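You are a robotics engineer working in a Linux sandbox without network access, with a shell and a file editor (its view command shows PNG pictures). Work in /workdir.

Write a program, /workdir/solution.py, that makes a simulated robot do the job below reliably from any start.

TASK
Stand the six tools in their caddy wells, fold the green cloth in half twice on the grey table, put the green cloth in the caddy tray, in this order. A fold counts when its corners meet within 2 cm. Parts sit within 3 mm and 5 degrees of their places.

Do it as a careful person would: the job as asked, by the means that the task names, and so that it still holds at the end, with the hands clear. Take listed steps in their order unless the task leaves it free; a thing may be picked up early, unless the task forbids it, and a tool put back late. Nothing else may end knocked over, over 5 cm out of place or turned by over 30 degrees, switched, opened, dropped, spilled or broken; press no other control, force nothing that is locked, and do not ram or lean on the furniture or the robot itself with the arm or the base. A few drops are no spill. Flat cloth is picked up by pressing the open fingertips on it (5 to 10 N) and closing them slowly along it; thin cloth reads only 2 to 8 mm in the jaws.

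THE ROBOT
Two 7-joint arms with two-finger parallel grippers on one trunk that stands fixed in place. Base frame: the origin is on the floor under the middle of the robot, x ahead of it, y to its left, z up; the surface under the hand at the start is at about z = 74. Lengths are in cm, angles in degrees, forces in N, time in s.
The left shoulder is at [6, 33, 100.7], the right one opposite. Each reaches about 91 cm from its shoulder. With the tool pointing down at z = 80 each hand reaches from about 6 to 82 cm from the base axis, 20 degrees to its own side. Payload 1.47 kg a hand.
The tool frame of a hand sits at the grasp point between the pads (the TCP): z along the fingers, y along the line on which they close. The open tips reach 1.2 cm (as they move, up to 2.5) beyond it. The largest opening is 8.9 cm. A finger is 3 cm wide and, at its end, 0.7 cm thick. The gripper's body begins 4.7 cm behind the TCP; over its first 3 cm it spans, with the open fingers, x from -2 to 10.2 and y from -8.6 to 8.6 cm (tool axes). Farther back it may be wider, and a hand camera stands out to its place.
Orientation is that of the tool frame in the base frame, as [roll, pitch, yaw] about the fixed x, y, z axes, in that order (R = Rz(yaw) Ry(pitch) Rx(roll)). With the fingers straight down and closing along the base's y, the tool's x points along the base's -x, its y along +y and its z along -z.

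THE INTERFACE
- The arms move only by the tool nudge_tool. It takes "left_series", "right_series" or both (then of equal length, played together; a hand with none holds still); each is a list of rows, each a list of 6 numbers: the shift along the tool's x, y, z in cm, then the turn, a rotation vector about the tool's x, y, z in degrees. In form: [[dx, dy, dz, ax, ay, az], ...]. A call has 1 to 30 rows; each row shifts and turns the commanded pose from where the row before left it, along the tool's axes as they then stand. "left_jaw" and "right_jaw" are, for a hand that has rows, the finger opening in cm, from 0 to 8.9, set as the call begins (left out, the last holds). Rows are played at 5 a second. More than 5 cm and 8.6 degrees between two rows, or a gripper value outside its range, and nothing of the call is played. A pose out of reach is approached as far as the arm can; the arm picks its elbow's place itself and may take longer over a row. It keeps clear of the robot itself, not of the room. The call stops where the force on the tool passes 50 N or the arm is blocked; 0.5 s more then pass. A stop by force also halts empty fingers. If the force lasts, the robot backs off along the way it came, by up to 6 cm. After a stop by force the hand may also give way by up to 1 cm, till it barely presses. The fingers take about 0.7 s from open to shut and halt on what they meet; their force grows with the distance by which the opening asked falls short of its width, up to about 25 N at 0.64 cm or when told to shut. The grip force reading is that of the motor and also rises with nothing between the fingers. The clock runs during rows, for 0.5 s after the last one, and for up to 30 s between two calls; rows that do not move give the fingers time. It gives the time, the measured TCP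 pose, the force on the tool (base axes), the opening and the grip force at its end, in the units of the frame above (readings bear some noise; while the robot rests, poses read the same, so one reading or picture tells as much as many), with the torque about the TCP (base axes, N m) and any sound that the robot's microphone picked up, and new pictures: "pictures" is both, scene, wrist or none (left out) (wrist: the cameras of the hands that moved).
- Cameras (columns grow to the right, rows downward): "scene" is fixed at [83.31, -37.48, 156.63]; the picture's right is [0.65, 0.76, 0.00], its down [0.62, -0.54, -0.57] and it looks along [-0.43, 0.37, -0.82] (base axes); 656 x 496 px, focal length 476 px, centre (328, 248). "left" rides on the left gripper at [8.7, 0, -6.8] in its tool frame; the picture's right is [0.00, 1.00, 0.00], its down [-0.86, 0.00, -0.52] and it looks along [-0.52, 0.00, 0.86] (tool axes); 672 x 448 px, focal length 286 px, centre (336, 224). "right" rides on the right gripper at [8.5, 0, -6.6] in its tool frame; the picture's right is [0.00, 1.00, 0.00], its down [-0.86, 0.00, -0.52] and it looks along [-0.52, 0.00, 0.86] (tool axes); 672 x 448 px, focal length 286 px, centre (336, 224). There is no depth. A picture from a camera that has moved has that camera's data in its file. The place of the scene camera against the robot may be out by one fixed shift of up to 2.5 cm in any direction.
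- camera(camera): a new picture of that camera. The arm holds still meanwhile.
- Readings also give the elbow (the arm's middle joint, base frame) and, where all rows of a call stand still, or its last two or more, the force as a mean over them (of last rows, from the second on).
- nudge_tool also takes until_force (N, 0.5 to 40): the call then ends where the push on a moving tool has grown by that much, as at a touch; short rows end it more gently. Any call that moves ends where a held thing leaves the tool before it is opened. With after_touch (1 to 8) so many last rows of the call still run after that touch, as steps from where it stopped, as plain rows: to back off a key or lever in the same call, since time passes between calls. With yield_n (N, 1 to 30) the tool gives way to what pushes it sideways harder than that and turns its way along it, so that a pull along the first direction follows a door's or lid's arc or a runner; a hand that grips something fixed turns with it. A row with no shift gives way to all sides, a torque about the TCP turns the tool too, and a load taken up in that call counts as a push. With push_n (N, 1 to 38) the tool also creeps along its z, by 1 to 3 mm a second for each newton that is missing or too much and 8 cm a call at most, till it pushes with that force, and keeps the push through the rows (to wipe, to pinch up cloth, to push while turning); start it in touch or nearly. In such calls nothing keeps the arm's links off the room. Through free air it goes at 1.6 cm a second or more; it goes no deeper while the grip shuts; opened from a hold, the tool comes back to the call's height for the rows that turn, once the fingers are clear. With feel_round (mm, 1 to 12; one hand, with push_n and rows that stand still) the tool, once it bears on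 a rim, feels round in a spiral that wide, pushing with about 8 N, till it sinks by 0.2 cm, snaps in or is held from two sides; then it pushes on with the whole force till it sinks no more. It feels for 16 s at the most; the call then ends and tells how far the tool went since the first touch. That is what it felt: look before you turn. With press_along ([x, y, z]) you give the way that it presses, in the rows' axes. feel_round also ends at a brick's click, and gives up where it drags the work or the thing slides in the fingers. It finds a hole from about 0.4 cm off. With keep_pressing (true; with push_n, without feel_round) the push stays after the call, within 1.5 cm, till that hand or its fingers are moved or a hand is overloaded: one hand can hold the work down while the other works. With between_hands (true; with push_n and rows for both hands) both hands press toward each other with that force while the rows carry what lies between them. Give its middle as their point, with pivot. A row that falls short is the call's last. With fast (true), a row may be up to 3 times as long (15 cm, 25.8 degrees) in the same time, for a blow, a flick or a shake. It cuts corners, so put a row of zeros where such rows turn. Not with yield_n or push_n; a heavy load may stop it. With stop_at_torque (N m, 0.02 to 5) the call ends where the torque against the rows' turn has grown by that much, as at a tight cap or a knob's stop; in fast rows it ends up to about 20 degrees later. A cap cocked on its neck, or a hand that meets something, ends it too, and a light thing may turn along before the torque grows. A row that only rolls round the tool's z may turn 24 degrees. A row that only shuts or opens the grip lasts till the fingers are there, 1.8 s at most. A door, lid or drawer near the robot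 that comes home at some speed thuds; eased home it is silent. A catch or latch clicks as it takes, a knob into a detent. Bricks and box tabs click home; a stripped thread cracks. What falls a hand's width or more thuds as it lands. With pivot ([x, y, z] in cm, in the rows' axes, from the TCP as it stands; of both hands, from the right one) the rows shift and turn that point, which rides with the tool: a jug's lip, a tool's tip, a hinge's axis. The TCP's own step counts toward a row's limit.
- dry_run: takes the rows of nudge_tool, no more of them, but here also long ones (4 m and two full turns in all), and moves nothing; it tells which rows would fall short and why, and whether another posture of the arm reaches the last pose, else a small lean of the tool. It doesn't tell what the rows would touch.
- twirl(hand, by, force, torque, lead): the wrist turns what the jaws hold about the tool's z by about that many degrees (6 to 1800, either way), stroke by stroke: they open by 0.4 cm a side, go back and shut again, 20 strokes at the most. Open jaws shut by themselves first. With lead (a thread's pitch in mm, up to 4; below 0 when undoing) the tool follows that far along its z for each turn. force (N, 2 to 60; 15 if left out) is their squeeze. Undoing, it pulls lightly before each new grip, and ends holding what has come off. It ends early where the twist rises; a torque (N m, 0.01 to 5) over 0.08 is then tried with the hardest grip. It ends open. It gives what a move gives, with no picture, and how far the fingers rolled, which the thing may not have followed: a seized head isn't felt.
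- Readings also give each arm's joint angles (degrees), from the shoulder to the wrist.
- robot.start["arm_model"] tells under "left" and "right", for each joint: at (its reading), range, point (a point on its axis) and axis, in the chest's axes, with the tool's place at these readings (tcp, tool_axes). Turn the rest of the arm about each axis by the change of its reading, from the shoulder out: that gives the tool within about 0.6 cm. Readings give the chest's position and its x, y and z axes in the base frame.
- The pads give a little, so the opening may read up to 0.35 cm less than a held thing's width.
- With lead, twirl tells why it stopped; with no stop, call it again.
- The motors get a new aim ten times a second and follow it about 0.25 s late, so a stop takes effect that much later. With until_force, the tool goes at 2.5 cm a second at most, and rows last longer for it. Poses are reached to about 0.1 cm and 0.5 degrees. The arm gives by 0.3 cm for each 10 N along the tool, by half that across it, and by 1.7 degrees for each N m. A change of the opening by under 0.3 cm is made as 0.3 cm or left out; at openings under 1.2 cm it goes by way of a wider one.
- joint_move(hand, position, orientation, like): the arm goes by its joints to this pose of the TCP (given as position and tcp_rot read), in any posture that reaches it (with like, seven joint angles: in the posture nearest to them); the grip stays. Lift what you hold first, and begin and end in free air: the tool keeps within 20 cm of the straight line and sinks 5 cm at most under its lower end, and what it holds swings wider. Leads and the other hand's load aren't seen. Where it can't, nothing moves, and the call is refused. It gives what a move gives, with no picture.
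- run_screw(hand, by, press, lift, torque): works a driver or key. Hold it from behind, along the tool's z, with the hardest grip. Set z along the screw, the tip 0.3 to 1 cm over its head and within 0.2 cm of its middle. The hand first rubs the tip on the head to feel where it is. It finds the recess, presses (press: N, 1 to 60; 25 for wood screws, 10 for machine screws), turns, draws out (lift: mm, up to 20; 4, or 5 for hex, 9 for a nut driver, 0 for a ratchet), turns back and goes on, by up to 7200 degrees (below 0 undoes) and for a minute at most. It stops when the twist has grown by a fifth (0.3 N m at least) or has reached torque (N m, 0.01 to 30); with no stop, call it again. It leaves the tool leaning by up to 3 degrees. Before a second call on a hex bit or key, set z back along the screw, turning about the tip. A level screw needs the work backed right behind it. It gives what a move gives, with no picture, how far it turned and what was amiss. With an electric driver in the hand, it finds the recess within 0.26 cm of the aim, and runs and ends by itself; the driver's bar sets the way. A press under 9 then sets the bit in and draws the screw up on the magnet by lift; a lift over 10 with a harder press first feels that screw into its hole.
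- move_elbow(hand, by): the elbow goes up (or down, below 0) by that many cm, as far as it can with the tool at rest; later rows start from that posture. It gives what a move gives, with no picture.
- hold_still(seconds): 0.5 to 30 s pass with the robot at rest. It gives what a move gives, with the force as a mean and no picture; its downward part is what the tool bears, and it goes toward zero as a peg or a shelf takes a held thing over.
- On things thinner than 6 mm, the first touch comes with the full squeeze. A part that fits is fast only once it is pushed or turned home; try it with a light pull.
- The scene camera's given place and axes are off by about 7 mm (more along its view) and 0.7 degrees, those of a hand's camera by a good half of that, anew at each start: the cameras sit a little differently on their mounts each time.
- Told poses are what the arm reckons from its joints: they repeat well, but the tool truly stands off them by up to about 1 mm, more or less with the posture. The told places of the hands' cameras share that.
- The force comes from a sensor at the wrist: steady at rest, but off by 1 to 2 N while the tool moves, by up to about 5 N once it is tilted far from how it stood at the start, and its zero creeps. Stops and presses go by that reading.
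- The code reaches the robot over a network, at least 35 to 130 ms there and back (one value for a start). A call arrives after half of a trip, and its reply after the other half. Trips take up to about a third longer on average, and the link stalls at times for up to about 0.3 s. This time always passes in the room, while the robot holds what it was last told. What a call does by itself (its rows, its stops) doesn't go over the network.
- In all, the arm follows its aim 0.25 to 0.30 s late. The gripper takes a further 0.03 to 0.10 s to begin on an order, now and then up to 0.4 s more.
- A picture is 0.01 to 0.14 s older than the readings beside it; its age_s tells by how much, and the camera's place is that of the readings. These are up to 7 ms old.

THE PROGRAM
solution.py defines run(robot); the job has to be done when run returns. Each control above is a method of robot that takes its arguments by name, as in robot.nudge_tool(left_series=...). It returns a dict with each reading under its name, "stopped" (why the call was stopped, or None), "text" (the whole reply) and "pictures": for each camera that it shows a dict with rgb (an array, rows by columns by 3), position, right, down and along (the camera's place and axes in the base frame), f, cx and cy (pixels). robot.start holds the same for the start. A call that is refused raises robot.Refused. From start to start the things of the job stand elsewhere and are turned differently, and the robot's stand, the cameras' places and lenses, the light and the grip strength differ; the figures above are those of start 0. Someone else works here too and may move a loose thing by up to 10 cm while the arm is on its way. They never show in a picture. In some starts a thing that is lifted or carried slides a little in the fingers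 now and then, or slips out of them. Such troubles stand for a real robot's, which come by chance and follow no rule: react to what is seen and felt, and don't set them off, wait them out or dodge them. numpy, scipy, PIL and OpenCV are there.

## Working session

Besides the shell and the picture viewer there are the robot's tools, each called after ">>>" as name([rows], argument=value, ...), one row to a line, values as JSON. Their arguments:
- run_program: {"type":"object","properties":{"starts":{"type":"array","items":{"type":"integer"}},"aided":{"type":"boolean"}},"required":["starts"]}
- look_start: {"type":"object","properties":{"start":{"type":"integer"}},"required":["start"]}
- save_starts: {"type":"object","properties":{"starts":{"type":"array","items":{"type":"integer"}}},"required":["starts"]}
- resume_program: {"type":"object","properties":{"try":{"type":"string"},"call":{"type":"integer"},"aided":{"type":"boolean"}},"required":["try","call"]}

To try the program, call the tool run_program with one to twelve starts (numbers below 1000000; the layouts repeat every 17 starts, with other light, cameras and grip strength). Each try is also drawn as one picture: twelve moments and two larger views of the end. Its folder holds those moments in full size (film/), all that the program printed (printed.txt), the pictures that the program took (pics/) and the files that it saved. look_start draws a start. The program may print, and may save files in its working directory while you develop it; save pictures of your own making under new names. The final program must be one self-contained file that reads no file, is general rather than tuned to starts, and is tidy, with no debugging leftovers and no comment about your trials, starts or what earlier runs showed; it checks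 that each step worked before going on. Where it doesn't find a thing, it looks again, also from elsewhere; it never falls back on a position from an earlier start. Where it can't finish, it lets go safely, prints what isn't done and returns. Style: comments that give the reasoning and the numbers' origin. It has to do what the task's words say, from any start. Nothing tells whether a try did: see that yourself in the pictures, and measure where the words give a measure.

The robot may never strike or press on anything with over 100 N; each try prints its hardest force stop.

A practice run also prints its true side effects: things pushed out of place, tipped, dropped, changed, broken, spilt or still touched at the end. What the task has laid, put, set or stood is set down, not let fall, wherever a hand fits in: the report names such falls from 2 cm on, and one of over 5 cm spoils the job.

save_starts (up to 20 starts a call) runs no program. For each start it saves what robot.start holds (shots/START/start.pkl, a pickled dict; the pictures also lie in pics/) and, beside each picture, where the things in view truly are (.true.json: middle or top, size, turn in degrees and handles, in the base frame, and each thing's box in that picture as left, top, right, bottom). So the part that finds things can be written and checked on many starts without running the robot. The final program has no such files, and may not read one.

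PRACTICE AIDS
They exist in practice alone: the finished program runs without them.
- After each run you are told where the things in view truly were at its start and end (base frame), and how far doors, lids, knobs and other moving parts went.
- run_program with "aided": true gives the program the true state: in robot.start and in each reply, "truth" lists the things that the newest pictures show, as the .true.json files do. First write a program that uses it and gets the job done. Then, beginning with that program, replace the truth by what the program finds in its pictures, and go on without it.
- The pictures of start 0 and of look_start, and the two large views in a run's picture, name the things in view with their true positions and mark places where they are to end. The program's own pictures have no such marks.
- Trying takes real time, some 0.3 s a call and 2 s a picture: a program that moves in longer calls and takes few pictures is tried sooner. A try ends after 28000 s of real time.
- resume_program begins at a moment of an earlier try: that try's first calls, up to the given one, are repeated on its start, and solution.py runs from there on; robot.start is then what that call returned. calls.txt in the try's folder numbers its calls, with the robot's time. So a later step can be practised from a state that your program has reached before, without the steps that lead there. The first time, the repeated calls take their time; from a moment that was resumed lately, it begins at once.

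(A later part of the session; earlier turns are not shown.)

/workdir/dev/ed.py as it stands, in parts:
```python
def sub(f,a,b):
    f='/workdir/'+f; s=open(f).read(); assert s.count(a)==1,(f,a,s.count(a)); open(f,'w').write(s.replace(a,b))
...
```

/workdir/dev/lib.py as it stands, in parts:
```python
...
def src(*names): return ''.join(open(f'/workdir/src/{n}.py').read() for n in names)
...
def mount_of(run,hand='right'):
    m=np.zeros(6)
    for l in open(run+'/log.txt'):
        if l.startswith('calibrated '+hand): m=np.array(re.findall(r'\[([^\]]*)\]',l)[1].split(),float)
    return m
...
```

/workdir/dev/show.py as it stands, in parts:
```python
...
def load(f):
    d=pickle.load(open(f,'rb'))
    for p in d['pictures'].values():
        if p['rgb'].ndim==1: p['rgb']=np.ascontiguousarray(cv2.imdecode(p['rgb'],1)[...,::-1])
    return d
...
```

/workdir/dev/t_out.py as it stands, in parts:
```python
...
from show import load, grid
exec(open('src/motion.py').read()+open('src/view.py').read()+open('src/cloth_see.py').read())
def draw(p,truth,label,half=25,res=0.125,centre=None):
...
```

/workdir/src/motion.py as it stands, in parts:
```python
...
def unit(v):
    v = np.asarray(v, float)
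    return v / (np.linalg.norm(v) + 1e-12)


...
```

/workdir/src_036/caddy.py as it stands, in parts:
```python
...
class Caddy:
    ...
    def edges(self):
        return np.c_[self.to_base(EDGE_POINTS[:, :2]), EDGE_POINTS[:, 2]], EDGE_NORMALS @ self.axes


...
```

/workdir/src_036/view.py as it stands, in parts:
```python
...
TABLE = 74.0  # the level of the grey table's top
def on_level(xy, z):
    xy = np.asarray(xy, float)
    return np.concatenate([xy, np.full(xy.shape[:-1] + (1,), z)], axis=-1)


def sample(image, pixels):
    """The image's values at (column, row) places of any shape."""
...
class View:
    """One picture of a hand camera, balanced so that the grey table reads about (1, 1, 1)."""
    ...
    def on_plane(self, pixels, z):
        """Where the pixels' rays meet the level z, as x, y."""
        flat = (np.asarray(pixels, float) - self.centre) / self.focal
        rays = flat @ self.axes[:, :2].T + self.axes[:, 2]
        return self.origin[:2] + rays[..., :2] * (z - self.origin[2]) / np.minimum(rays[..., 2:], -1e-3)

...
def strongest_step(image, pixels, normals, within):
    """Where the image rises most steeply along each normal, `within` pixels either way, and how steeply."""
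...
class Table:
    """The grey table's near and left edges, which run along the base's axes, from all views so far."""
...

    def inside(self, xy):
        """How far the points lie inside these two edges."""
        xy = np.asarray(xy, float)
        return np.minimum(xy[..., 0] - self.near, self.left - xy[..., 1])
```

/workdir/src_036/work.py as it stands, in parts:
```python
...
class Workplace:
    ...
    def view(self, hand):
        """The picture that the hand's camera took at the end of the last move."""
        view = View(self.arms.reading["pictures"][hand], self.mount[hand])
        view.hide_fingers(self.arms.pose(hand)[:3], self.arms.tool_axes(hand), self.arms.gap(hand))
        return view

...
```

```bash
cd /workdir && cat src/caddy.py src/tool_do.py; cat dev/mk.py dev/m_all.py
```

```text
# ---------------------------------------------------------------------------
# Seeing the caddy
#
# Its own frame: the origin in its middle, the first axis across it and the
# second from the tray toward the wells. Its sizes are measured in close views.
# ---------------------------------------------------------------------------

RIM = TABLE + 2.4    # the top of the tray's walls and of the block of wells
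FLOOR = TABLE + 0.4  # the floor of the tray and of the wells
HALF_WIDTH, HALF_LENGTH = 10.3, 15.3
TRAY_MIDDLE, TRAY_HALF = (0.0, -5.0), 9.9
# Middle and radius of each well, from the narrowest to the widest.
WELLS = [(-6.42, 7.2, 0.91), (-0.41, 7.2, 1.11), (6.01, 7.2, 1.38),
         (-6.42, 12.2, 1.62), (-0.41, 12.2, 2.12), (6.01, 12.2, 2.52)]
WELL_POINTS = 30


def caddy_edges():
    """Points on the caddy's edges, and the way from the dark to the light side at each."""
    ring = towards(np.arange(WELL_POINTS) * 360 / WELL_POINTS).T
    # What shows of a well is the lower edge of its chamfer, 0.2 cm down.
    points = [on_level((u, w) + radius * ring, RIM - 0.2) for u, w, radius in WELLS]
    normals = [ring] * len(WELLS)
    for normal in towards(np.arange(0, 360, 90)).T:
        out, half = (abs(v) @ (HALF_WIDTH, HALF_LENGTH) for v in (normal, across(normal)))
        along = np.arange(1.2 - half, half - 1.2, 0.5)
        points.append(on_level(out * normal + along[:, None] * across(normal), RIM))
        normals.append(np.tile(normal, (len(along), 1)))
    return np.vstack(points), np.vstack(normals)


EDGE_POINTS, EDGE_NORMALS = caddy_edges()


class Caddy:
    def __init__(self, place):
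        self.place = np.array(place, float)  # x, y, yaw
        self.middle, self.yaw = self.place[:2], self.place[2]
        self.axes = np.array([towards(self.yaw), towards(self.yaw + 90)])

    def to_base(self, local):
        return self.middle + np.asarray(local, float) @ self.axes

    def to_own(self, xy):
        return (np.asarray(xy, float) - self.middle) @ self.axes.T

    def well(self, index):
        return self.to_base(WELLS[index][:2])

    def corners(self):
        return self.to_base(np.array([(1, 1), (-1, 1), (-1, -1), (1, -1)]) * (HALF_WIDTH, HALF_LENGTH))

    def outside(self, xy):
        """How far the points lie outside the caddy (below 0: over it)."""
        over = np.abs(self.to_own(xy)) - (HALF_WIDTH, HALF_LENGTH)
        return np.linalg.norm(np.maximum(over, 0), axis=-1) + np.minimum(over.max(axis=-1), 0)

    def sunk(self, xy):
        """How deep a thing that stands at that place is in a well."""
        return RIM - FLOOR if any(dist(xy[:2], self.well(k)) < 0.5 for k in range(len(WELLS))) else 0.0

    def level(self, xy):
        """The height of what a thing stands on at that place."""
        if self.outside(xy) > 0:
            return TABLE
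        return FLOOR if self.to_own(xy)[1] < TRAY_MIDDLE[1] + TRAY_HALF else RIM - self.sunk(xy)

    def edges(self):
        return np.c_[self.to_base(EDGE_POINTS[:, :2]), EDGE_POINTS[:, 2]], EDGE_NORMALS @ self.axes


def spot_caddy(view, near=None):
    """The caddy's rough place in a view, by sliding its edges over the view as seen from above."""
    cell = 0.3
    centre, half, yaws = ((44.0, 5.0), 48, np.arange(0, 360, 3)) if near is None else (
        near.middle, 22, near.yaw + np.arange(-3, 3.1, 1.5))
    steps = np.arange(-half, half, cell)
    grid = np.stack(np.meshgrid(centre[0] + steps, centre[1] + steps, indexing="ij"), axis=-1)
    pixels = view.pixels(on_level(grid, RIM))
    slopes = np.array(np.gradient(cv2.GaussianBlur(sample(view.shade, pixels), (0, 0), 0.8)))
    slopes *= view.inside(pixels) / (np.hypot(*slopes) + 0.04)
    best, reach = (0.0, None), int(19 / cell)
    for yaw in yaws:
        points, normals = Caddy((0, 0, yaw)).edges()
        cells = tuple(np.round(points[:, :2].T / cell).astype(int) + reach)
        score = 0.0
        for slope, part in zip(slopes, normals.T):
            kernel = np.zeros((2 * reach + 1,) * 2, np.float32)
            np.add.at(kernel, cells, part / len(points))
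            score = score + cv2.filter2D(slope.astype(np.float32), -1, kernel, borderType=cv2.BORDER_CONSTANT)
        if near is not None:
            score[np.linalg.norm(grid - centre, axis=-1) > 3] = 0
        if score.max() > best[0]:
            best = score.max(), Caddy((*grid.reshape(-1, 2)[score.argmax()], yaw))
    return best


def edge_score(view, caddy):
    """The share of the caddy's edges in the view at which the picture goes from dark to light."""
    points, normals = caddy.edges()
    inner, outer = (view.pixels(points + on_level(way * normals, 0.0)) for way in (-0.25, 0.25))
    shown = view.inside(outer) & (sample(view.clear, outer) > 0.5)
    return np.sum((sample(view.shade, outer) - sample(view.shade, inner))[shown] > 0.08) / max(shown.sum(), 60)


def measure_edges(view, caddy, within):
    """The caddy's edge points that the view shows: which, where and their normals in the picture."""
    points, normals = caddy.edges()
    pixels = view.pixels(points)
    along = view.pixels(points + 0.05 * on_level(across(normals.T).T, 0.0)) - pixels
    sideways = across(along.T).T / (np.linalg.norm(along, axis=1, keepdims=True) + 1e-9)
    found, step = strongest_step(view.shade, pixels, sideways, within)
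    # Seen from an edge's dark side, a well shows its wall and the outline hides its own.
    to_camera = view.origin - points
    shown = (to_camera[:, :2] * normals).sum(axis=1) < -0.04 * to_camera[:, 2]
    good = shown & view.inside(pixels, 6) & (sample(view.clear, pixels) > 0.5) & (step > 0.05)
    return good, found[good], sideways[good]


def fit_caddy(views, edges, caddy, mount, leeway):
    """The caddy's place and the camera's mount that explain the edges best, and the share of edges that fit."""
    def misses(guess):
        points = Caddy(guess[:3]).edges()[0]
        errors = [(guess[3:] - mount) / leeway]
        for view, (which, found, sideways) in zip(views, edges):
            view.set_mount(guess[3:])
            errors.append(((view.pixels(points[which]) - found) * sideways).sum(axis=1))
        return np.concatenate(errors)

    fit = least_squares(misses, np.r_[caddy.place, mount], loss="soft_l1", f_scale=0.3, max_nfev=30)
    errors = misses(fit.x)[6:]
    return Caddy(fit.x[:3]), fit.x[3:], np.sum(np.abs(errors) < 0.6) / max(len(errors), 60)


def trace_caddy(view, caddy, mount, leeway):
    """Draw the caddy onto its edges in one view, ever more closely."""
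    trial = mount
    for within in (5, 3, 2):
        view.set_mount(trial)
        edges = measure_edges(view, caddy, within)
        caddy, trial, share = fit_caddy([view], [edges], caddy, mount, leeway)
    view.set_mount(mount)
    return caddy, edges, share


def well_middle(view, caddy, index):
    """The middle of an empty well by its own rim, which is surer there than the fit of the whole caddy."""
    which, found, sideways = measure_edges(view, caddy, 3)
    own = np.flatnonzero(which) // WELL_POINTS == index
    points = caddy.edges()[0][which][own]

    def misses(shift):
        return np.r_[((view.pixels(points + on_level(shift, 0.0)) - found[own]) * sideways[own]).sum(axis=1), shift / 0.2]

    return caddy.well(index) + least_squares(misses, np.zeros(2), loss="soft_l1", f_scale=0.3).x


# ---------------------------------------------------------------------------
# Standing the tools in their wells
# ---------------------------------------------------------------------------

class ToolWork:
    def __init__(self, place):
        self.place, self.arms, self.tools = place, place.arms, place.tools
        self.hand = "left"

    def others(self, tool):
        return [other for other in self.tools if other is not tool and other.foot is not None]

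    def obstacles(self, tool):
        return np.vstack([np.zeros((0, 4))] + [other.balls() for other in self.others(tool)])

    def in_well(self, tool):
        return tool.foot is not None and tool.standing() and dist(tool.foot[:2], self.place.caddy.well(tool.well)) < 0.5

    def take_hand(self, *points):
        """Work with the hand whose arm is about half stretched (48 cm) at the points; keep it if in doubt."""
        def strain(hand):
            return max(abs(dist(xy[:2], SHOULDER[hand][:2]) - 48) for xy in points)

        if strain(self.hand) > max(17, strain(OTHER[self.hand])):
            self.hand = OTHER[self.hand]
        self.place.park(OTHER[self.hand])
        return self.hand

    def look_down(self, xy):
        """Two views of a place, 16 cm apart, so that what one tool hides in one shows in the other."""
        hand = self.take_hand(xy)
        yaw = free_yaw(hand, xy, self.place.caddy.yaw + 90 * round((self.arms.pose(hand)[3] - self.place.caddy.yaw) / 90))[0]
        arm = heading(xy - SHOULDER[hand][:2])
        yaw = arm + SIDE[hand] * np.clip(SIDE[hand] * (yaw - arm), 60, 300)
        return [self.place.look(hand, aimed(on_level(xy + aside * towards(yaw + 90), RIM), 100, yaw, off=20))
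                for aside in (-8, 8)]

    def survey(self):
        """Bring the places of the caddy and of all tools up to date."""
        place = self.place
        views = self.look_down(place.caddy.middle)
        caddy = place.follow_caddy(self.hand, views)
        if caddy is None:
            place.find_caddy()
            views = self.look_down(place.caddy.middle)
            caddy = place.follow_caddy(self.hand, views)
        if caddy is None:
            raise Setback("I lost sight of the caddy")
        for tool in self.tools:
            if tool.foot is not None and place.caddy.outside(tool.foot[:2]) < 0:
                tool.foot = on_level(caddy.to_base(place.caddy.to_own(tool.foot[:2])), tool.foot[2])
        place.caddy = caddy
        for tool in self.tools:
            self.locate(tool, views, 12)
        for side in ((0, -20), (16, -4), (-16, -4), (0, 20)):
            missing = [tool for tool in self.tools if tool.foot is None]
            if missing:
                views = self.look_down(caddy.to_base(side))
                for tool in missing:
                    self.locate(tool, views, 30)

    def locate(self, tool, views, reach):
        """Look for the tool where it was and, if it isn't there, all over the views."""
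        caddy, match = self.place.caddy, Match(tool, views, self.others(tool))
        fit = (0.0, None, UP)
        if self.in_well(tool) and match.likeness(tool.foot, UP, tool.sunk) > 0.6 * tool.usual:
            return
        if tool.foot is not None and tool.standing():
            fit = match.upright(tool.foot[:2], caddy)
        log('  locate', tool.name, fit[0], fit[1], *DEV_truth(self, tool))  # DEV
        if fit[0] < tool.usual - 0.15:
            fit = max(fit, match.search(caddy, self.place.table, reach), key=lambda fit: fit[0])
            log('  search', tool.name, *fit)  # DEV
        _, tool.foot, tool.axis = fit if fit[0] > 0.7 * tool.usual else (0.0, None, UP)
        tool.sunk = caddy.sunk(tool.foot) if tool.foot is not None and tool.standing() else 0.0

    def grip_yaws(self, tool, hand, feet, opening):
        """A yaw at each of two places of the tool's foot, with room round the fingers, and as like as can be.

        The arm's own small errors cancel if the hand doesn't turn in between.
        """
        balls, yaws = self.obstacles(tool), SIDE[hand] * np.arange(-60, 400, 7.5)
        merits = []
        for foot in feet:
            arm = heading(foot[:2] - SHOULDER[hand][:2])
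            room = np.array([hand_clearance(pose(foot, foot[2] + tool.grip, yaw), opening, balls) for yaw in yaws])
            merits.append(np.minimum(room, 1.2) - 0.1 * np.maximum(np.abs(SIDE[hand] * (yaws - arm) - 180) - 130, 0)
                          - 0.0005 * np.abs(yaws - self.arms.pose(hand)[3]))
        merit = merits[0][:, None] + merits[1] - 0.008 * np.abs(yaws[:, None] - yaws)
        first, second = np.unravel_index(merit.argmax(), merit.shape)
        log('yaws', yaws[first], yaws[second], merits[0][first], merits[1][second])  # DEV
        return yaws[first], yaws[second]

    def low_way(self, tool, start, end):
        """The lowest way for the held tool between two poses that clears the other tools by 0.7 cm."""
        balls = self.obstacles(tool)
        vias = [(start[:2] + end[:2]) / 2] + [self.place.caddy.to_base((u, w)) for u in range(-8, 9, 2) for w in range(-12, 10, 3)]
        vias.sort(key=lambda via: dist(start[:2], via) + dist(via, end[:2]))
        all_known = len(self.others(tool)) == len(self.tools) - 1
        for z in RIM + tool.grip + np.arange(1.5, 10 * all_known, 2.0):
            for via in vias:
                way = np.array([at_height(start, z), pose(via, z, (start[3] + end[3]) / 2), at_height(end, z)])
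                poses = [a + t * (b - a) for a, b in zip(way, way[1:]) for t in np.linspace(0, 1, 12)]
                low = balls[balls[:, 2] > z - tool.grip - 0.7]
                if all(np.all(np.linalg.norm(low[:, :2] - p[:2], axis=1) > tool.radius + 0.9)
                       and hand_clearance(p, 2 * tool.radius, balls) > 0.5 for p in poses):
                    return list(way)
        return [at_height(p, CLEAR + tool.grip) for p in (start, end)]

    def sight_well(self, tool, hand, yaw):
        """The well's middle, seen from the same pose over it as the tool will be: the camera's errors cancel."""
        place = self.place
        view = place.look(hand, pose(place.caddy.well(tool.well), CLEAR, yaw))
        for other in self.others(tool):
            other.blot(view, view.clear)
        caddy = place.follow_caddy(hand, [view])
        if caddy is None or dist(caddy.well(tool.well), place.caddy.well(tool.well)) > 0.8:
            raise Setback("the caddy isn't where it was")
        log('  well', place.caddy.well(tool.well), caddy.well(tool.well), well_middle(view, caddy, tool.well))  # DEV
        return well_middle(view, caddy, tool.well)

    def pick(self, tool, hand, yaw, opening):
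        """Take the standing tool from above."""
        place, arms = self.place, self.arms
        # Look again from above it and from round it: it may have been moved while the hand came.
        for z in (CLEAR, tool.foot[2] + tool.grip):
            p = pose(tool.foot, z, yaw)
            if z == CLEAR:
                place.go(**{hand: place.way_to(hand, p)}, jaw=opening, rest=1, look=True)
            else:
                place.go(**{hand: [at_height(p, CLEAR - 1), p]}, step=1.5, until_force=4, rest=1, look=True)
            if dist(arms.pose(hand)[:3], p[:3]) > 0.4:
                raise Setback("the hand doesn't get to the " + tool.name)
            match = Match(tool, [place.view(hand)], self.others(tool))
            likeness, foot, _ = match.adjust(tool.foot, UP, np.eye(3)[:2], sunk=tool.sunk)
            log('  pick', z, likeness, foot, foot - tool.foot, *DEV_truth(self, tool))  # DEV
            if likeness < tool.usual * (0.75 if z == CLEAR else 0.5) or dist(foot, tool.foot) > 0.7:
                raise Setback("the " + tool.name + " isn't where it was")
            if z == CLEAR:
                tool.foot = foot
        arms.stay([hand], jaw=max(2 * tool.radius - 1.5, 0), pictures="wrist")
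        if not self.holding(tool, hand):
            raise Setback("the fingers missed the " + tool.name)

    def holding(self, tool, hand):
        """The blower's rubber gives by up to 1 cm; empty fingers shut 1.5 cm further than the tool is wide."""
        return -1.25 < self.arms.gap(hand) - 2 * tool.radius < 0.5

    def in_hand(self, tool, hand, foot, along):
        """Where the last picture shows the held tool's foot (tool axes), if it has moved along that axis only."""
        R, tips = self.arms.tool_axes(hand), self.arms.pose(hand)[:3]
        match = Match(tool, [self.place.view(hand)])
        for step in (0.6, 0.2):
            likeness, found, _ = match.adjust(tips + R @ foot, -R[:, 2], [R[:, along]], step=step)
            foot = (found - tips) @ R
        log('  in hand', likeness, foot - (0, 0, tool.grip), 'tips', tips, *DEV_truth(self, tool))  # DEV
        if likeness < 0.4 or not self.holding(tool, hand):
            raise Setback("the " + tool.name + " isn't in the hand")
        return foot

    def seat(self, tool, hand, over, below):
        """Lower the tool, whose foot is `below` the fingertips, into the well under the pose `over`."""
        arms = self.arms

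        def seated():
            log('  depth', arms.pose(hand)[2] - below - FLOOR)  # DEV
            return arms.pose(hand)[2] - below < FLOOR + 0.8

        # The chamfer leads the foot in from 0.2 cm off. The light caddy would be dragged along by
        # a tool that slid on its rim, so the tool is lifted between the places that are tried.
        for shift in [np.zeros(2), *(0.25 * towards(np.array([0, 180, 60, 240, 120, 300])).T)]:
            p = pose(over[:2] + shift, RIM + below + 0.5, over[3])
            self.place.go(**{hand: [at_height(arms.pose(hand), max(arms.pose(hand)[2], p[2])), p]}, step=1)
            arms.move(**{hand: at_height(p, FLOOR + tool.grip - 0.7)}, step=0.2, until_force=3)
            if not seated():
                arms.call("nudge_tool", **{hand + "_series": [[0, 0, 0.02, 0, 0, 0]] * 10}, push_n=6, yield_n=1)
            if seated():
                return True
        return False

    def stand(self, tool):
        """Take one standing tool to its well."""
        place, arms = self.place, self.arms
        well = on_level(place.caddy.well(tool.well), FLOOR)
        hand, opening = self.take_hand(tool.foot, well), 2 * tool.radius + 1.6
        yaws = self.grip_yaws(tool, hand, (tool.foot, well), opening)
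        well[:2] = self.sight_well(tool, hand, yaws[1])
        self.pick(tool, hand, yaws[0], opening)
        foot = self.in_hand(tool, hand, np.array([0, 0, tool.grip]), along=0)
        way = self.low_way(tool, pose(tool.foot, 0, yaws[0]), pose(well, 0, yaws[1]))
        place.go(**{hand: way}, step=2, rest=1, look=True)
        below = np.clip(self.in_hand(tool, hand, foot, along=2)[2], tool.grip, tool.grip + 1.5)
        if self.seat(tool, hand, way[-1], below):
            tool.foot, tool.sunk = well, RIM - FLOOR
        else:
            # It sits askew in the fingers or the caddy has moved: stand it where it stood and begin anew.
            place.go(**{hand: [at_height(p, p[2] + below - tool.grip) for p in way[::-1]]}, step=2)
            arms.move(**{hand: at_height(way[0], tool.foot[2] + below - 1)}, step=0.3, until_force=3)
        self.let_go(hand)

    def let_go(self, hand):
        """Open just enough to clear the tool, and not its neighbours, and rise."""
        arms = self.arms
        arms.stay([hand], jaw=min(arms.gap(hand) + 2, OPEN))
        arms.move(**{hand: at_height(arms.pose(hand), max(arms.pose(hand)[2], CLEAR))}, step=2)

    def run(self):
        tries = {tool: 0 for tool in self.tools}
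        for _ in range(12):
            try:
                self.survey()
                to_do = [tool for tool in self.tools if not self.in_well(tool) and tool.foot is not None and tool.standing()]
                if not to_do:
                    break
                tool = min(to_do, key=lambda tool: tries[tool] // 3)
                tries[tool] += 1
                log('==', tool.name)  # DEV
                self.stand(tool)
            except Setback as setback:
                print('setback', str(setback)[-60:], self.arms.robot.n)  # DEV
                log('SETBACK', setback)  # DEV
                self.let_go(self.hand)
        print([tool.name for tool in self.tools if not self.in_well(tool)])
"""mk.py RUN main.py : dev build for resuming RUN, with the calibration from its log"""
from lib import *
import subprocess
run='runs/'+sys.argv[1]
L=[l for l in open(run+'/log.txt') if l.startswith('calibrated')][-1]
place=np.array(re.findall(r'\[([^\]]*)\]',L)[0].split(),float).tolist(); near,left=map(float,L.split()[-2:])
head=f'''
def resumed(robot):
    place = Workplace(Logged(robot))
    place.caddy = Caddy({place})
    place.mount = {{'left': np.array({mount_of(run,'left').tolist()}), 'right': np.array({mount_of(run).tolist()})}}
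    place.table.near, place.table.left = {near}, {left}
    for t in place.tools: t.foot = on_level(place.caddy.well(t.well), FLOOR)
    return place, ClothWork(place)
def snap(c, label):
    c.arms.stay(['right'], 1, pictures='wrist')
    log('**', label, DEV_meet(c), DEV_corners(c).tolist(), c.arms.robot.n)
'''
open('dev/_main.py','w').write(head+open(sys.argv[2]).read())
subprocess.run(['python3','dev/build.py','dev/_main.py'])

STEPS = 11
BIAS = 0.15; FOLD1 = (4.5, 8)
def run(robot):
    place = Workplace(Logged(robot))
    place.find_caddy()
    for hand in ("right", "left"):
        place.calibrate(hand)
    ToolWork(place).run()
    log('TOOLS DONE')
    try:
        ClothWork(place).run()
        print('DONE')
    except (Setback, GiveUp) as e:
        print('END', e)
```

```bash
cd /workdir && cat src/tool_see.py; cat dev/crop.py dev/s3.sh; sed -n 95,137p dev/m_sl.py
```

```text
# ---------------------------------------------------------------------------
# Seeing the tools
# ---------------------------------------------------------------------------

UP = np.array([0.0, 0.0, 1.0])


class Tool:
    """A round tool, known by its colour and its profile (both measured in close views).

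    `profile` lists (height, radius, whether the piece from there up has the
    tool's colour); `hue` and `spread` are in degrees; `vivid` is the colour's
    saturation; `usual` is the likeness that a clear view of it gives; `grip`
    is how far above the foot the fingertips take it.
    """

    def __init__(self, name, well, hue, spread, vivid, usual, grip, profile):
        self.name, self.well, self.usual, self.grip = name, well, usual, grip
        self.hue, self.spread, self.vivid = hue, spread, vivid
        self.heights, self.radii, self.coloured = np.array(profile, float).T
        self.radius, self.length = self.radii.max(), self.heights[-1]
        self.foot, self.axis = None, UP
        self.sunk = 0.0  # how much of it a well hides

    def standing(self):
        return self.axis[2] > 0.9

    def balls(self, foot=None, axis=None):
        """Balls (x, y, z, radius) that fill the tool's outline: a row of rings of small ones."""
        foot, axis = (self.foot, self.axis) if foot is None else (foot, axis)
        heights = np.linspace(0.2, self.length - 0.2, int(self.length / 0.6))
        points = self.rings(foot, axis, heights, np.interp(heights, self.heights, self.radii) - 0.2, 30)
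        return np.c_[points.reshape(-1, 3), np.full(points.size // 3, 0.25)]

    @staticmethod
    def rings(foot, axis, heights, radii, step):
        side = unit(np.cross(axis, (0.6, 0.8, 0.0) if abs(axis[2]) > 0.7 else UP))
        ring = towards(np.arange(0, 360, step)).T @ np.array([side, np.cross(axis, side)])
        return foot + heights[:, None, None] * axis + radii[:, None, None] * ring

    def colour_map(self, view):
        """1 where a pixel has the tool's colour and 0 where not."""
        if self.name not in view.maps:
            hue, saturation, value = cv2.split(cv2.cvtColor(view.rgb, cv2.COLOR_RGB2HSV))
            vivid = saturation * value / (value + 0.05) / self.vivid
            vivid = np.clip(np.minimum(1.6 * vivid - 0.4, 7 - 4 * vivid), 0, 1)
            near = np.clip(3 - 2 * np.abs(wrap(hue - self.hue)) / self.spread, 0, 1)
            view.maps[self.name] = cv2.GaussianBlur(vivid * near, (0, 0), 0.8)
        return view.maps[self.name]

    def draw(self, view, foot, axis, corner, size, sunk):
        """The tool's coloured pieces as the view would show them, in a window of the picture."""
        rings = self.rings(foot, axis, np.maximum(self.heights, sunk), self.radii, 12)
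        # Drawn three times as fine, with four more bits for the corners' places.
        pixels = np.clip((view.pixels(rings) - corner + 1 / 3) * 48, -1e6, 1e6).astype(np.int32)
        canvas = np.zeros((3 * size[1], 3 * size[0]), np.uint8)
        level = (view.origin - foot) @ axis
        for k in np.argsort(-np.abs(self.heights[1:] + self.heights[:-1] - 2 * level)):
            if self.heights[k + 1] > sunk:
                hull = cv2.convexHull(pixels[k:k + 2].reshape(-1, 2))
                cv2.fillConvexPoly(canvas, hull, 255 * int(self.coloured[k]), 8, 4)
        return cv2.resize(canvas, tuple(size), interpolation=cv2.INTER_AREA).astype(np.float32) / 255

    def blot(self, view, mask):
        """Set the mask to 0 where the view shows this tool."""
        rings = self.rings(self.foot, self.axis, np.maximum(self.heights, self.sunk), self.radii + 0.15, 20)
        pixels = np.clip(view.pixels(rings), -3000, 3000).astype(np.int32)
        for k in range(len(pixels) - 1):
            cv2.fillConvexPoly(mask, cv2.convexHull(pixels[k:k + 2].reshape(-1, 2)), 0.0)


def the_tools():
    """The six tools, those of the wells' far row first: so each can be carried low to its well."""
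    return [
        Tool("putty pot", 5, 41, 9, 0.7, 0.95, 2.9, [(0, 2.4, 1), (4.0, 2.4, 1), (4.0, 2.5, 1), (5.0, 2.5, 1)]),
        Tool("screen spray", 3, 165, 24, 0.45, 0.86, 4.4,
             [(0, 1.5, 0), (2.8, 1.5, 1), (6.2, 1.5, 0), (7.0, 1.5, 0), (7.6, 0.92, 1), (10.2, 0.92, 1)]),
        Tool("air blower", 4, 219, 15, 0.62, 0.93, 4.1,
             [(0, 1.7, 1), (0.7, 2.0, 1), (4.6, 2.0, 1), (5.9, 1.6, 1), (6.8, 0.65, 0), (10.8, 0.22, 0)]),
        Tool("lens fluid bottle", 0, 21, 11, 0.55, 0.7, 2.7,
             [(0, 0.75, 1), (2.3, 0.8, 0), (3.6, 0.8, 1), (3.9, 0.8, 1), (4.3, 0.56, 0), (4.9, 0.56, 0),
              (6.1, 0.35, 0)]),
        Tool("red lens brush", 1, 2, 7, 0.56, 0.85, 3.4,
             [(0, 0.92, 1), (5.5, 1.0, 1), (5.6, 0.82, 1), (6.2, 0.82, 0), (8.2, 1.0, 0), (8.9, 0.7, 0)]),
        Tool("swab tube", 2, 344, 11, 0.38, 0.8, 4.6, [(0, 1.28, 1), (7.2, 1.28, 0), (8.2, 1.3, 0)])]


class Match:
    """One tool against its colour in some views, leaving out the fingers and the other tools."""

    def __init__(self, tool, views, others=()):
        self.tool, self.views = tool, views
        self.masks = [view.clear.copy() for view in views]
        for other in others:
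            for view, mask in zip(views, self.masks):
                other.blot(view, mask)

    def likeness_near(self, foot, axis, sunk=0.0):
        """A function that tells the likeness (1 at best) for poses within about 1 cm of this one."""
        tool, windows = self.tool, []
        ends = foot + np.outer((0, tool.length), axis)
        box = (ends[:, None] + (tool.radius + 1) * np.vstack([np.eye(3), -np.eye(3)])).reshape(-1, 3)
        for view, mask in zip(self.views, self.masks):
            corner = np.clip(view.pixels(box).min(axis=0), 0, view.size).astype(int)
            end = np.clip(view.pixels(box).max(axis=0), 0, view.size).astype(int)
            if min(end - corner) > 4:
                window = slice(corner[1], end[1]), slice(corner[0], end[0])
                windows.append((view, corner, end - corner, mask[window], (tool.colour_map(view) * mask)[window]))

        def likeness(foot, axis):
            both, either = 0.0, 20.0  # a few pixels alone are no match
            for view, corner, size, mask, colour in windows:
                drawn = tool.draw(view, foot, axis, corner, size, sunk)
                both += 2 * float((drawn * colour).sum())
                either += float((drawn * mask).sum() + colour.sum())
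            return both / either
        return likeness

    def likeness(self, foot, axis, sunk=0.0):
        return self.likeness_near(foot, axis, sunk)(foot, axis)

    def adjust(self, foot, axis, shifts, turns=(), step=0.3, sunk=0.0):
        """Shift the tool along `shifts` and turn it about `turns` till it fits best: likeness, foot, axis."""
        likeness, half = self.likeness_near(foot, axis, sunk), self.tool.length / 2
        basis = np.array([np.r_[v, 0, 0, 0] for v in shifts] + [np.r_[0, 0, 0, v] for v in turns], float)

        def moved(amounts):
            change = amounts @ basis
            turned = Rotation.from_rotvec(change[3:] / half).apply(axis)
            return foot + change[:3] + (axis - turned) * half, turned

        start = np.zeros(len(basis))
        options = {"initial_simplex": np.vstack([start, step * np.eye(len(basis))]), "xatol": 0.01, "fatol": 1e-3,
                   "maxfev": 60 * len(basis)}
        fit = minimize(lambda amounts: -likeness(*moved(amounts)), start, method="Nelder-Mead", options=options)
        return (-fit.fun, *moved(fit.x))

    def upright(self, xy, caddy, step=0.3):
        """The best fit of the tool standing near xy."""
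        level = caddy.level(xy)
        return self.adjust(on_level(xy, level), UP, np.eye(3)[:2], step=step, sunk=caddy.sunk(xy))

    def lying(self, foot, axis, step=0.3):
        return self.adjust(foot, axis, np.eye(3), (UP, unit(np.cross(UP, axis))), step)

    def spots(self, view, mask):
        """The pixels where the tool's colour stands out most from what is round it."""
        colour = self.tool.colour_map(view) * mask
        width = view.focal * self.tool.radius / (view.origin[2] - RIM)
        response = cv2.GaussianBlur(colour, (0, 0), 0.6 * width) - cv2.GaussianBlur(colour, (0, 0), 2.5 * width)
        peaks = np.argwhere((response == ndimage.maximum_filter(response, int(2 * width) + 1)) & (response > 0.05))
        return peaks[np.argsort(-response[tuple(peaks.T)])[:4], ::-1]

    def search(self, caddy, table, reach):
        """The best fit on the table within `reach` of the caddy, standing or lying."""
        tool, upright, flat = self.tool, [], []
        marks = np.arange(0.5, tool.length, 1.0)
        marks = marks[tool.coloured[np.searchsorted(tool.heights, marks) - 1] > 0]
        for view, mask in zip(self.views, self.masks):
            places = view.on_plane(4 * np.indices(view.size // 4).transpose(2, 1, 0) + 1.5, TABLE)
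            region = np.float32((table.inside(places) > 1) & (caddy.outside(places) < reach))
            for pixel in self.spots(view, mask * cv2.resize(region, tuple(view.size))):
                level = caddy.level(view.on_plane(pixel, RIM))
                upright += [(on_level(view.on_plane(pixel, level + mark), level), UP) for mark in marks]
                middle = on_level(view.on_plane(pixel, level + tool.radius), level + tool.radius)
                flat += [(middle - np.median(marks) * axis, axis)
                         for axis in on_level(towards(np.arange(0, 360, 20)).T, 0.0)]
        fits = []
        for foot, _ in sorted(upright, key=lambda guess: self.likeness(*guess))[-3:]:
            fits.append(self.upright(self.upright(foot[:2], caddy, step=0.6)[1][:2], caddy))
        if max((fit[0] for fit in fits), default=0.0) < tool.usual - 0.1:
            for foot, axis in sorted(flat, key=lambda guess: self.likeness(*guess))[-4:]:
                likeness, foot, axis = self.lying(*self.lying(foot, axis, step=1.0)[1:])
                # With three more ways to fit, a lying pose has to do a little better.
                if axis[2] < 0.9 and TABLE < foot[2] + axis[2] * tool.length / 2 < RIM + 6:
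                    fits.append((likeness - 0.04, foot, axis))
        return max((fit for fit in fits if table.inside(fit[1]) > 0), key=lambda fit: fit[0], default=(0.0, None, UP))
"""crop.py cols scale run:calls[:cams] ... : crop round the green"""
from lib import *
import os, cv2
ims=[]; S=int(os.environ.get('S',400))
for a in sys.argv[2:]:
    parts=a.split(':')+['','']
    for run in sorted(glob.glob('runs/'+parts[0])):
        if parts[1].startswith('@'): sel=[int(l.split()[-1]) for l in open(run+'/log.txt') if l.startswith('** '+parts[1][1:])]
        else: sel=[n for t in parts[1].split(',') for n in range(int(t.partition('-')[0]),int(t.partition('-')[2] or t)+1)]
        for n in sel:
            if not glob.glob(f'{run}/r{n:03d}.pkl'): continue
            d=load(f'{run}/r{n:03d}.pkl')
            for cam,p in d['pictures'].items():
                if cam[0] not in (parts[2] or 'r'): continue
                f=cv2.GaussianBlur(p['rgb'].astype(np.float32)/255,(0,0),1); m=((f[...,1]-np.maximum(f[...,0],f[...,2]))/(f[...,1]+.12)>0.2).astype(np.uint8)
                m=cv2.morphologyEx(m,cv2.MORPH_OPEN,np.ones((5,5)))
                if not m.any(): continue
                x,y,w,h=cv2.boundingRect(m); r=max(w,h)*0.56; s=S/2/r
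                M=np.array([[s,0,S/2-s*(x+w/2)],[0,s,S/2-s*(y+h/2)]])
                im=cv2.warpAffine(np.ascontiguousarray(p['rgb'][...,::-1]),M,(S,S),flags=cv2.INTER_CUBIC); im=np.clip(im*1.25,0,255).astype(np.uint8)
                t=truth(d,'green cloth')
                if t:
                    for j,C in enumerate(np.array(t['own_corners'])):
                        v=C-p['position']; q=np.array([p['cx'],p['cy']])+p['f']*np.array([v@p['right'],v@p['down']])/(v@p['along']); q=M@np.r_[q,1]
                        cv2.circle(im,tuple(q.astype(int)),2,(0,0,255),-1); cv2.putText(im,'ABCD'[j],tuple((q+(4,-4)).astype(int)),0,0.4,(0,0,200),1)
                cv2.putText(im,run[5:8]+' s'+run[14:]+' #%d'%n+cam[0],(3,13),0,0.45,(0,0,0),1); ims.append(im)
grid(ims,int(sys.argv[1]),1,'viz/a.png'); print(len(ims))
for d in runs/$1_*; do echo "--- ${d#runs/}: $(grep '== spread' $d/log.txt | awk '{printf "%s ",$3}') $(grep '  ears' $d/log.txt | tail -1 | cut -c7-)"; grep -E '^\*\*|SETBACK|GRIP 4.5' $d/log.txt | grep -v 'hang.*MEET' | sed -E 's/^\*\* //; s/ +/ /g; s/\[ /[/g; s/ \]/]/g' | awk '{printf "%s%s", $0, (/^(aim|GRIP| GRIP|slide|gaps|moved)/?" | ":"\n")}'; echo; done | grep -v '^$'
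    path = ((-24, 17, 0), (-24, 13.6, 0), (-17, 12, 0), (-13, 10.5, 0), (-2, 2.1, 20), (0, 1.2, 20))
    hands.lay({'right': end}, {'right': grip[3]}, -w, [(on, TABLE + z, lean) for on, z, lean in path], step=2)
    hands.release(-2.5 * w, opening=2.0)
    c.stack = c.stack[::-1]; c.u = w; c.fold_way = -w; hands.where = end + 7 * w
def to_fold1(c, n=7, allowed=1.3):
    c.allowed = allowed
    for k in range(n):
        o = c.hands.look(0); DEV_state(c, o, o.box(RIGHT)); C = DEV_corners(c)
        try:
            if (ends := c.middle_line(o)) is not None:
                line = ends[1] - ends[0]; a, b = (C[:, :2] - np.mean(ends, axis=0)) @ line, (C[:, :2] - np.mean(ends, axis=0)) @ across(line)
                c.pairs = [(int(np.argmax(s * a + b)), int(np.argmax(s * a - b))) for s in (-1, 1)]
                log('** aim1', *['%.1f' % ((e - C[list(p), :2].mean(0)) @ across(unit(line))) for e, p in zip(ends, c.pairs)])
                c.fold_once(o, ends)
            elif k < n - 1: c.allowed += 0.2 * (o.area > 930); c.spreading.step(o)
        except Setback as s: log('SETBACK', s); c.hands.put_down()
        if c.folds: return True
def bare(robot):
    place = Workplace(Logged(robot)); place.find_caddy()
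    for t in place.tools:
        tr = place.arms.robot.truth(t.name)
        if tr: t.foot = on_level(tr['centre'][:2], FLOOR)
    place.calibrate('right')
    c = ClothWork(place)
    c.rng = np.random.default_rng(int(abs(sum(robot.start['left_joint angles']) * 100 + sum(robot.start['right_position']) * 1000)))
    return c
def see(c):
    o = c.hands.look(c.folds); return o, o.box(c.fold_way)
def trial(c):
    if not to_fold1(c, 6): return
    name = c.rng.choice(['plain', 'flat', 'strip']); push = c.rng.choice([1.5, 3, 6])
    for k in range(3):
        o, box = see(c); pairs(c, 'fold1 %.1f %.1f' % (box.length, box.width))
        if k == 2 or not fix1(c, box, 1.5 * (name == 'strip'), push): break
    fold2(c, box, name)
    for k in range(2):
        o, box = see(c); layers(c, 'fold2' if k == 0 else 'flipped')
        C0 = fix2(c, box, c.rng.choice([1.2, 3, 6]))
        o, box = see(c); moved(c, C0); layers(c, 'slid')
        if k == 0: flip(c, o, box)
def run(robot):
    try: guarded(bare(robot), trial)
    except (GiveUp, Setback) as e: log('SETBACK end', e)
```

```bash
cd /workdir && grep -E '^\*\*|SETB' runs/045_start0/log.txt; ls runs/045_start0/*.pkl | tr '\n' ' '; cat dev/show.py dev/lib.py; for s in $(seq 0 16); do python3 - <<E
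import json,glob
f=glob.glob('shots/$s/pics/*scene*.true.json')
if f:
    t=json.load(open(f[0])); t=t if isinstance(t,list) else t.get('things',t)
    print($s,[(x['name'],x.get('centre'),x.get('turn',x.get('yaw'))) for x in t if 'caddy' in x['name'] and 'well' not in x['name']])
E
done
```

```text
** near 24.5 28.0
** fold1 C(-31.5 0.1 0.0) B(-31.3 0.2 0.5) A(0.1 0.1 0.2) D moved (0.0 0.0) max 31.6 g 8.87 1
** joints towed [36.8, -58.1, -92.3, 151.4, -75.1, 61.5, 3.6] [-10.9, -52.19, 116.02] 6
** towed C(-31.0 0.0 -1.3) B(-31.3 0.2 -0.2) A(-0.0 0.2 0.1) D moved (-4.6 48.0) max 31.3 g 8.84 8
** overhang 2.5271516388612305 5.499999999999998
** joints leant [-26.1, -86.2, -115.9, 156.9, -43.8, 50.8, 2.7] [-22.5, -24.32, 100.32] 10
** joints in [  24.78  -58.04   76.47 -264.7    64.82    6.01] [-16.6, -87.5, -123.3, 158.3, -52.9, 39.5, 8.2] [-23.4, -28.8, 99.09] 11
** gripped 0.27
** path2 C(-14.4 -0.2 14.8) B(-12.7 -0.5 14.4) A(-0.1 0.1 0.1) D moved (-0.1 -0.0) max 20.7 g 0.27 18
** path3 C(-6.7 -0.5 12.0) B(-5.1 -1.4 10.9) A(-0.1 0.1 0.2) D moved (-0.1 -0.0) max 13.7 g 0.27 20
** path4 C(-2.5 -0.5 7.9) B(-1.2 -0.9 6.7) A(-0.1 0.1 0.2) D moved (-0.1 -0.0) max 8.3 g 0.27 22
** path5 C(-0.6 -0.2 3.4) B(0.3 -0.1 2.3) A(-0.0 0.1 0.2) D moved (-0.1 -0.0) max 3.5 g 0.27 24
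** joints laid [133.5, -62.8, -132.9, 70.5, -47.6, 105.3, 87.8] [27.89, -50.39, 110.91] 24
** open C(-0.3 0.3 1.8) B(0.6 0.1 1.1) A(-0.0 0.1 0.2) D moved (-0.1 -0.0) max 1.8 g 2.01 26
** fold2 16.4 16.1 C(-0.0 0.2 1.0) B(0.6 0.2 0.2) A(-0.0 0.1 0.1) D moved (-0.1 0.1) max 1.0 g 8.87 29
runs/045_start0/r001.pkl runs/045_start0/r002.pkl runs/045_start0/r008.pkl runs/045_start0/r011.pkl runs/045_start0/r013.pkl runs/045_start0/r014.pkl runs/045_start0/r018.pkl runs/045_start0/r020.pkl runs/045_start0/r022.pkl runs/045_start0/r024.pkl runs/045_start0/r026.pkl runs/045_start0/r029.pkl import sys, pickle, glob, cv2, numpy as np
def load(f):
    d=pickle.load(open(f,'rb'))
    for p in d['pictures'].values():
        if p['rgb'].ndim==1: p['rgb']=np.ascontiguousarray(cv2.imdecode(p['rgb'],1)[...,::-1])
    return d
def grid(ims,cols,scale,out):
    h=max(i.shape[0] for i in ims); w=max(i.shape[1] for i in ims)
    rows=(len(ims)+cols-1)//cols
    S=np.zeros((rows*h,cols*w,3),np.uint8)
    for k,i in enumerate(ims): S[k//cols*h:k//cols*h+i.shape[0],k%cols*w:k%cols*w+i.shape[1]]=i
    cv2.imwrite(out,cv2.resize(S,None,fx=scale,fy=scale,interpolation=cv2.INTER_AREA if scale<1 else cv2.INTER_CUBIC))
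if __name__=='__main__':
    # show.py cols scale run[:n,n,..[:cams]] ...
    cols,scale=int(sys.argv[1]),float(sys.argv[2]); ims=[]
    for a in sys.argv[3:]:
        parts=a.split(':')+['','']
        run=glob.glob('runs/'+parts[0])[0]
        fs=sorted(glob.glob(run+'/r[0-9]*.pkl'))
        if parts[1]:
            sel=set()
            for t in parts[1].split(','):
                lo,_,hi=t.partition('-'); sel|=set(range(int(lo),int(hi or lo)+1))
            fs=[f for f in fs if int(f[-7:-4]) in sel]
        for f in fs:
            for c,p in load(f)['pictures'].items():
                if parts[2] and c[0] not in parts[2]: continue
                i=np.ascontiguousarray(p['rgb'][:448,:,::-1]); cv2.putText(i,run.split('/')[-1]+' '+f[-7:-4]+c[0],(5,24),0,0.8,(0,255,255),2); ims.append(i)
    grid(ims,cols,scale,'viz/a.png'); print(len(ims))
import sys, glob, json, pickle, time
sys.path.insert(0,'dev')
from show import load, grid
def src(*names): return ''.join(open(f'/workdir/src/{n}.py').read() for n in names)
def truth(d,name):
    for t in d.get('truth') or []:
        if t['name']==name: return t
import re, numpy as np
def mount_of(run,hand='right'):
    m=np.zeros(6)
    for l in open(run+'/log.txt'):
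        if l.startswith('calibrated '+hand): m=np.array(re.findall(r'\[([^\]]*)\]',l)[1].split(),float)
    return m
def pose_at(run,n,h):
    for l in open(run+'/log.txt'):
        if l.startswith('  #%d '%n): return np.array(eval(re.search(r'\| %s (\[[^\]]*\])'%h,l).group(1)))
0 [('caddy tray', None, -91.0), ('cleaning caddy', [42.4, 14.7, 75.2], -91.0)]
1 [('caddy tray', None, 52.0), ('cleaning caddy', [41.8, 0.4, 75.2], 52.0)]
2 [('caddy tray', None, 87.0), ('cleaning caddy', [37.1, 10.2, 75.2], 87.0)]
3 [('caddy tray', None, 94.0), ('cleaning caddy', [44.4, 4.2, 75.2], 94.0)]
4 [('caddy tray', None, -171.0), ('cleaning caddy', [42.6, -3.4, 75.2], -171.0)]
5 [('caddy tray', None, -87.0), ('cleaning caddy', [39.7, 1.5, 75.2], -87.0)]
6 [('caddy tray', None, 122.0), ('cleaning caddy', [46.1, 8.6, 75.2], 122.0)]
7 [('caddy tray', None, 88.0), ('cleaning caddy', [44.5, 13.4, 75.2], 88.0)]
8 [('caddy tray', None, 91.0), ('cleaning caddy', [44.7, 8.0, 75.2], 91.0)]
9 [('caddy tray', None, 152.0), ('cleaning caddy', [41.9, 0.1, 75.2], 152.0)]
10 [('caddy tray', None, -78.0), ('cleaning caddy', [42.7, 6.2, 75.2], -78.0)]
11 [('caddy tray', None, 105.0), ('cleaning caddy', [41.6, 10.0, 75.2], 105.0)]
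12 [('caddy tray', None, 11.0), ('cleaning caddy', [41.1, 4.7, 75.2], 11.0)]
13 [('caddy tray', None, 159.0), ('cleaning caddy', [41.6, 4.5, 75.2], 159.0)]
14 [('caddy tray', None, -164.0), ('cleaning caddy', [44.0, 12.6, 75.2], -164.0)]
15 [('caddy tray', None, -125.0), ('cleaning caddy', [41.9, 16.7, 75.2], -125.0)]
16 [('caddy tray', None, -129.0), ('cleaning caddy', [45.8, 12.6, 75.2], -129.0)]
```

```bash
cd /workdir && python3 dev/show.py 2 1 045_start0:8,11,14,29:r
```

```text
4
```

View /workdir/viz/a.png

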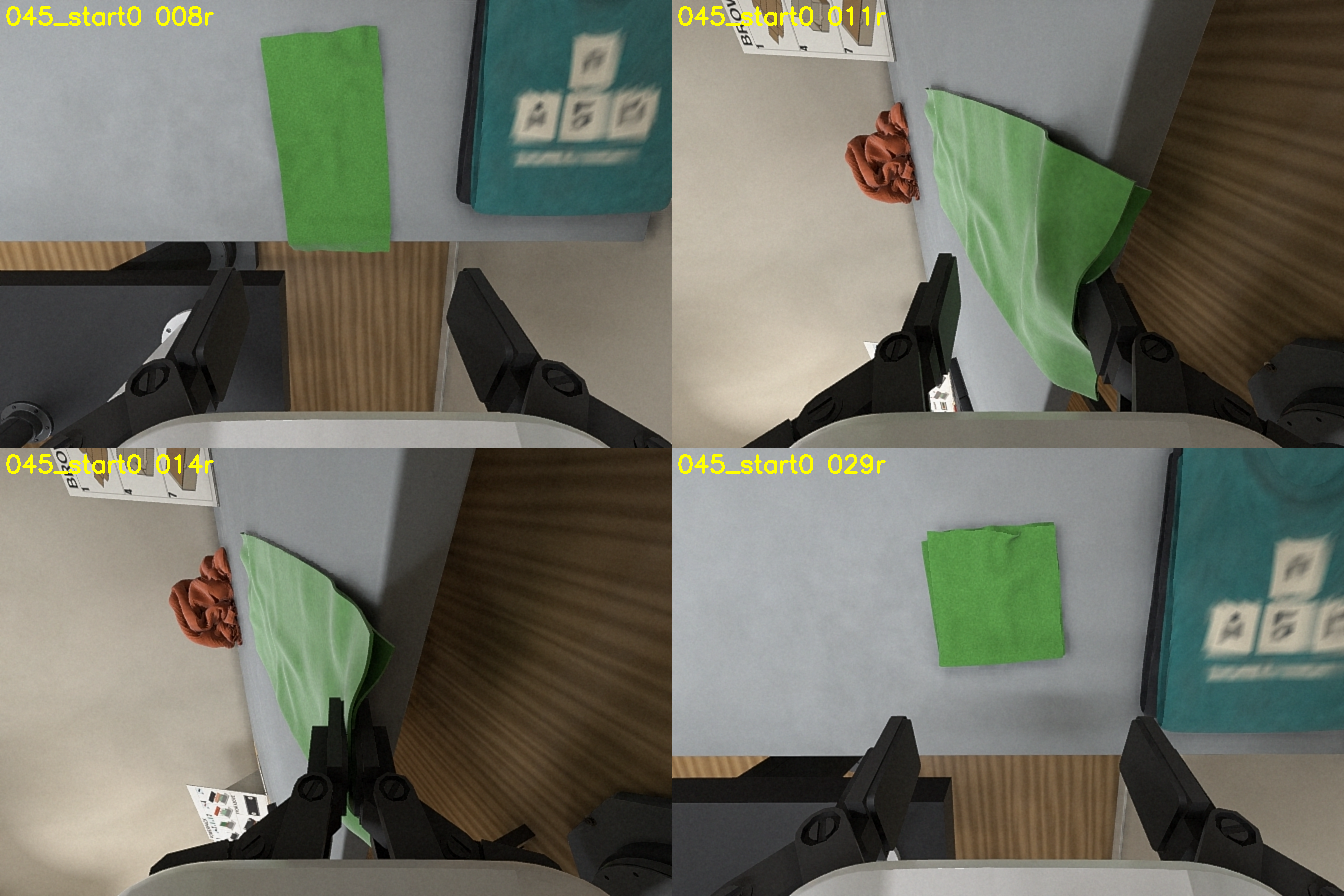

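```bash
cd /workdir && cp -r src src_045 && cat dev/ed.py && python3 - <<'E'
import sys; sys.path.insert(0,'dev')
from ed import *
sub('src/view.py','''    def inside(self, xy):
        """How far the points lie inside these two edges."""''','''    def measure_near(self, view):
        """Place the near edge more closely, by where the wooden floor gives way to grey on the robot's right."""
        spots = on_level([(self.near, y) for y in np.arange(-75, -45, 0.5)], TABLE)
        pixels = view.pixels(spots)
        normals = np.array([unit(step) for step in view.pixels(spots + (0.1, 0, 0)) - pixels])
        rgb = cv2.GaussianBlur(view.rgb, (0, 0), 1.0)
        found, step = strongest_step(rgb[..., 2] - rgb[..., 0], pixels, normals, 18)
        inner = sample(rgb, found + 4 * normals)
        good = (np.ptp(inner, axis=1) < 0.17 * inner.max(axis=1)) & (inner.max(axis=1) > 0.5)
        good &= (step > 0.04) & view.inside(found, 6) & (sample(view.clear, found) > 0.5)
        xs = view.on_plane(found[good], TABLE)[:, 0]
        if len(xs) > 8 and np.median(np.abs(xs - np.median(xs))) < 0.15:
            self.near = np.median(xs)
        log('  near', self.near, len(xs), np.percentile(xs, (10, 50, 90)) if len(xs) else '')  # DEV

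    def inside(self, xy):
        """How far the points lie inside these two edges."""''')
E
cat > dev/t_near.py <<'E'
from lib import *
np.set_printoptions(precision=2, suppress=True)
log=print
exec(src('motion','view'))
for run,ns in (('045_start0',(8,29)),):
    for n in ns:
        d=load(f'runs/{run}/r{n:03d}.pkl'); v=View(d['pictures']['right'],mount_of('runs/037_start0'))
        t=Table(); t.near=24.5; t.measure_near(v)
for run in sorted(glob.glob('runs/037_*')):
    L=[l for l in open(run+'/log.txt')]
    near=float([l for l in L if l.startswith('calibrated')][-1].split()[-2])
    ns=[int(l.split()[-1]) for l in L if l.startswith('== spread')]
    print(run,near)
    for n in ns[-2:]:
        d=load(f'{run}/r{n:03d}.pkl'); v=View(d['pictures']['right'],mount_of(run))
        t=Table(); t.near=near; t.measure_near(v)
E
python3 dev/t_near.py
```

```text
def sub(f,a,b):
    f='/workdir/'+f; s=open(f).read(); assert s.count(a)==1,(f,a,s.count(a)); open(f,'w').write(s.replace(a,b))
def between(f,a,b,new):
    f='/workdir/'+f; s=open(f).read(); i=s.index(a); j=s.index(b,i+1) if b else len(s); open(f,'w').write(s[:i]+new+s[j:])
  near 23.21565556880841 24 [23.16 23.22 23.24]
  near 23.24281457353431 52 [23.2  23.24 23.27]
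runs/037_start0 24.5
  near 23.082928904799267 23 [23.04 23.08 23.11]
  near 23.111615402459726 31 [23.06 23.11 23.17]
runs/037_start10 19.0
  near 18.26462826188456 56 [18.2  18.26 18.38]
  near 18.27374730832594 57 [18.18 18.27 18.36]
runs/037_start12 24.0
  near 23.385853689896 45 [23.31 23.39 23.42]
  near 23.371846211893164 37 [23.34 23.37 23.43]
runs/037_start13 18.5
  near 18.265480502006547 42 [18.22 18.27 18.31]
  near 18.230440997738445 48 [18.2  18.23 18.29]
runs/037_start14 23.0
  near 23.43137461742236 28 [23.41 23.43 23.46]
  near 23.477477585453045 28 [23.47 23.48 23.49]
runs/037_start15 19.0
  near 18.61295820332175 40 [18.53 18.61 18.65]
  near 18.579203203351803 53 [18.53 18.58 18.61]
runs/037_start16 23.5
  near 23.555281652451345 52 [23.5  23.56 23.59]
  near 23.47218110700672 49 [23.44 23.47 23.53]
runs/037_start2 19.0
  near 18.584792737896713 56 [18.56 18.58 18.62]
  near 18.585099169006618 43 [18.53 18.59 18.67]
runs/037_start3 19.0
  near 18.428144388389867 36 [18.4  18.43 18.52]
  near 18.39772841158801 44 [18.33 18.4  18.45]
runs/037_start6 24.0
  near 23.471258967717766 56 [23.44 23.47 23.49]
  near 23.50449487297108 54 [23.46 23.5  23.55]
runs/037_start7 19.5
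  near 18.414614466484828 44 [18.37 18.41 18.46]
  near 18.397185490847153 33 [18.36 18.4  18.44]
runs/037_start8 18.5
  near 18.764798851393863 45 [18.69 18.76 18.86]
  near 18.753935338336795 55 [18.71 18.75 18.79]
```

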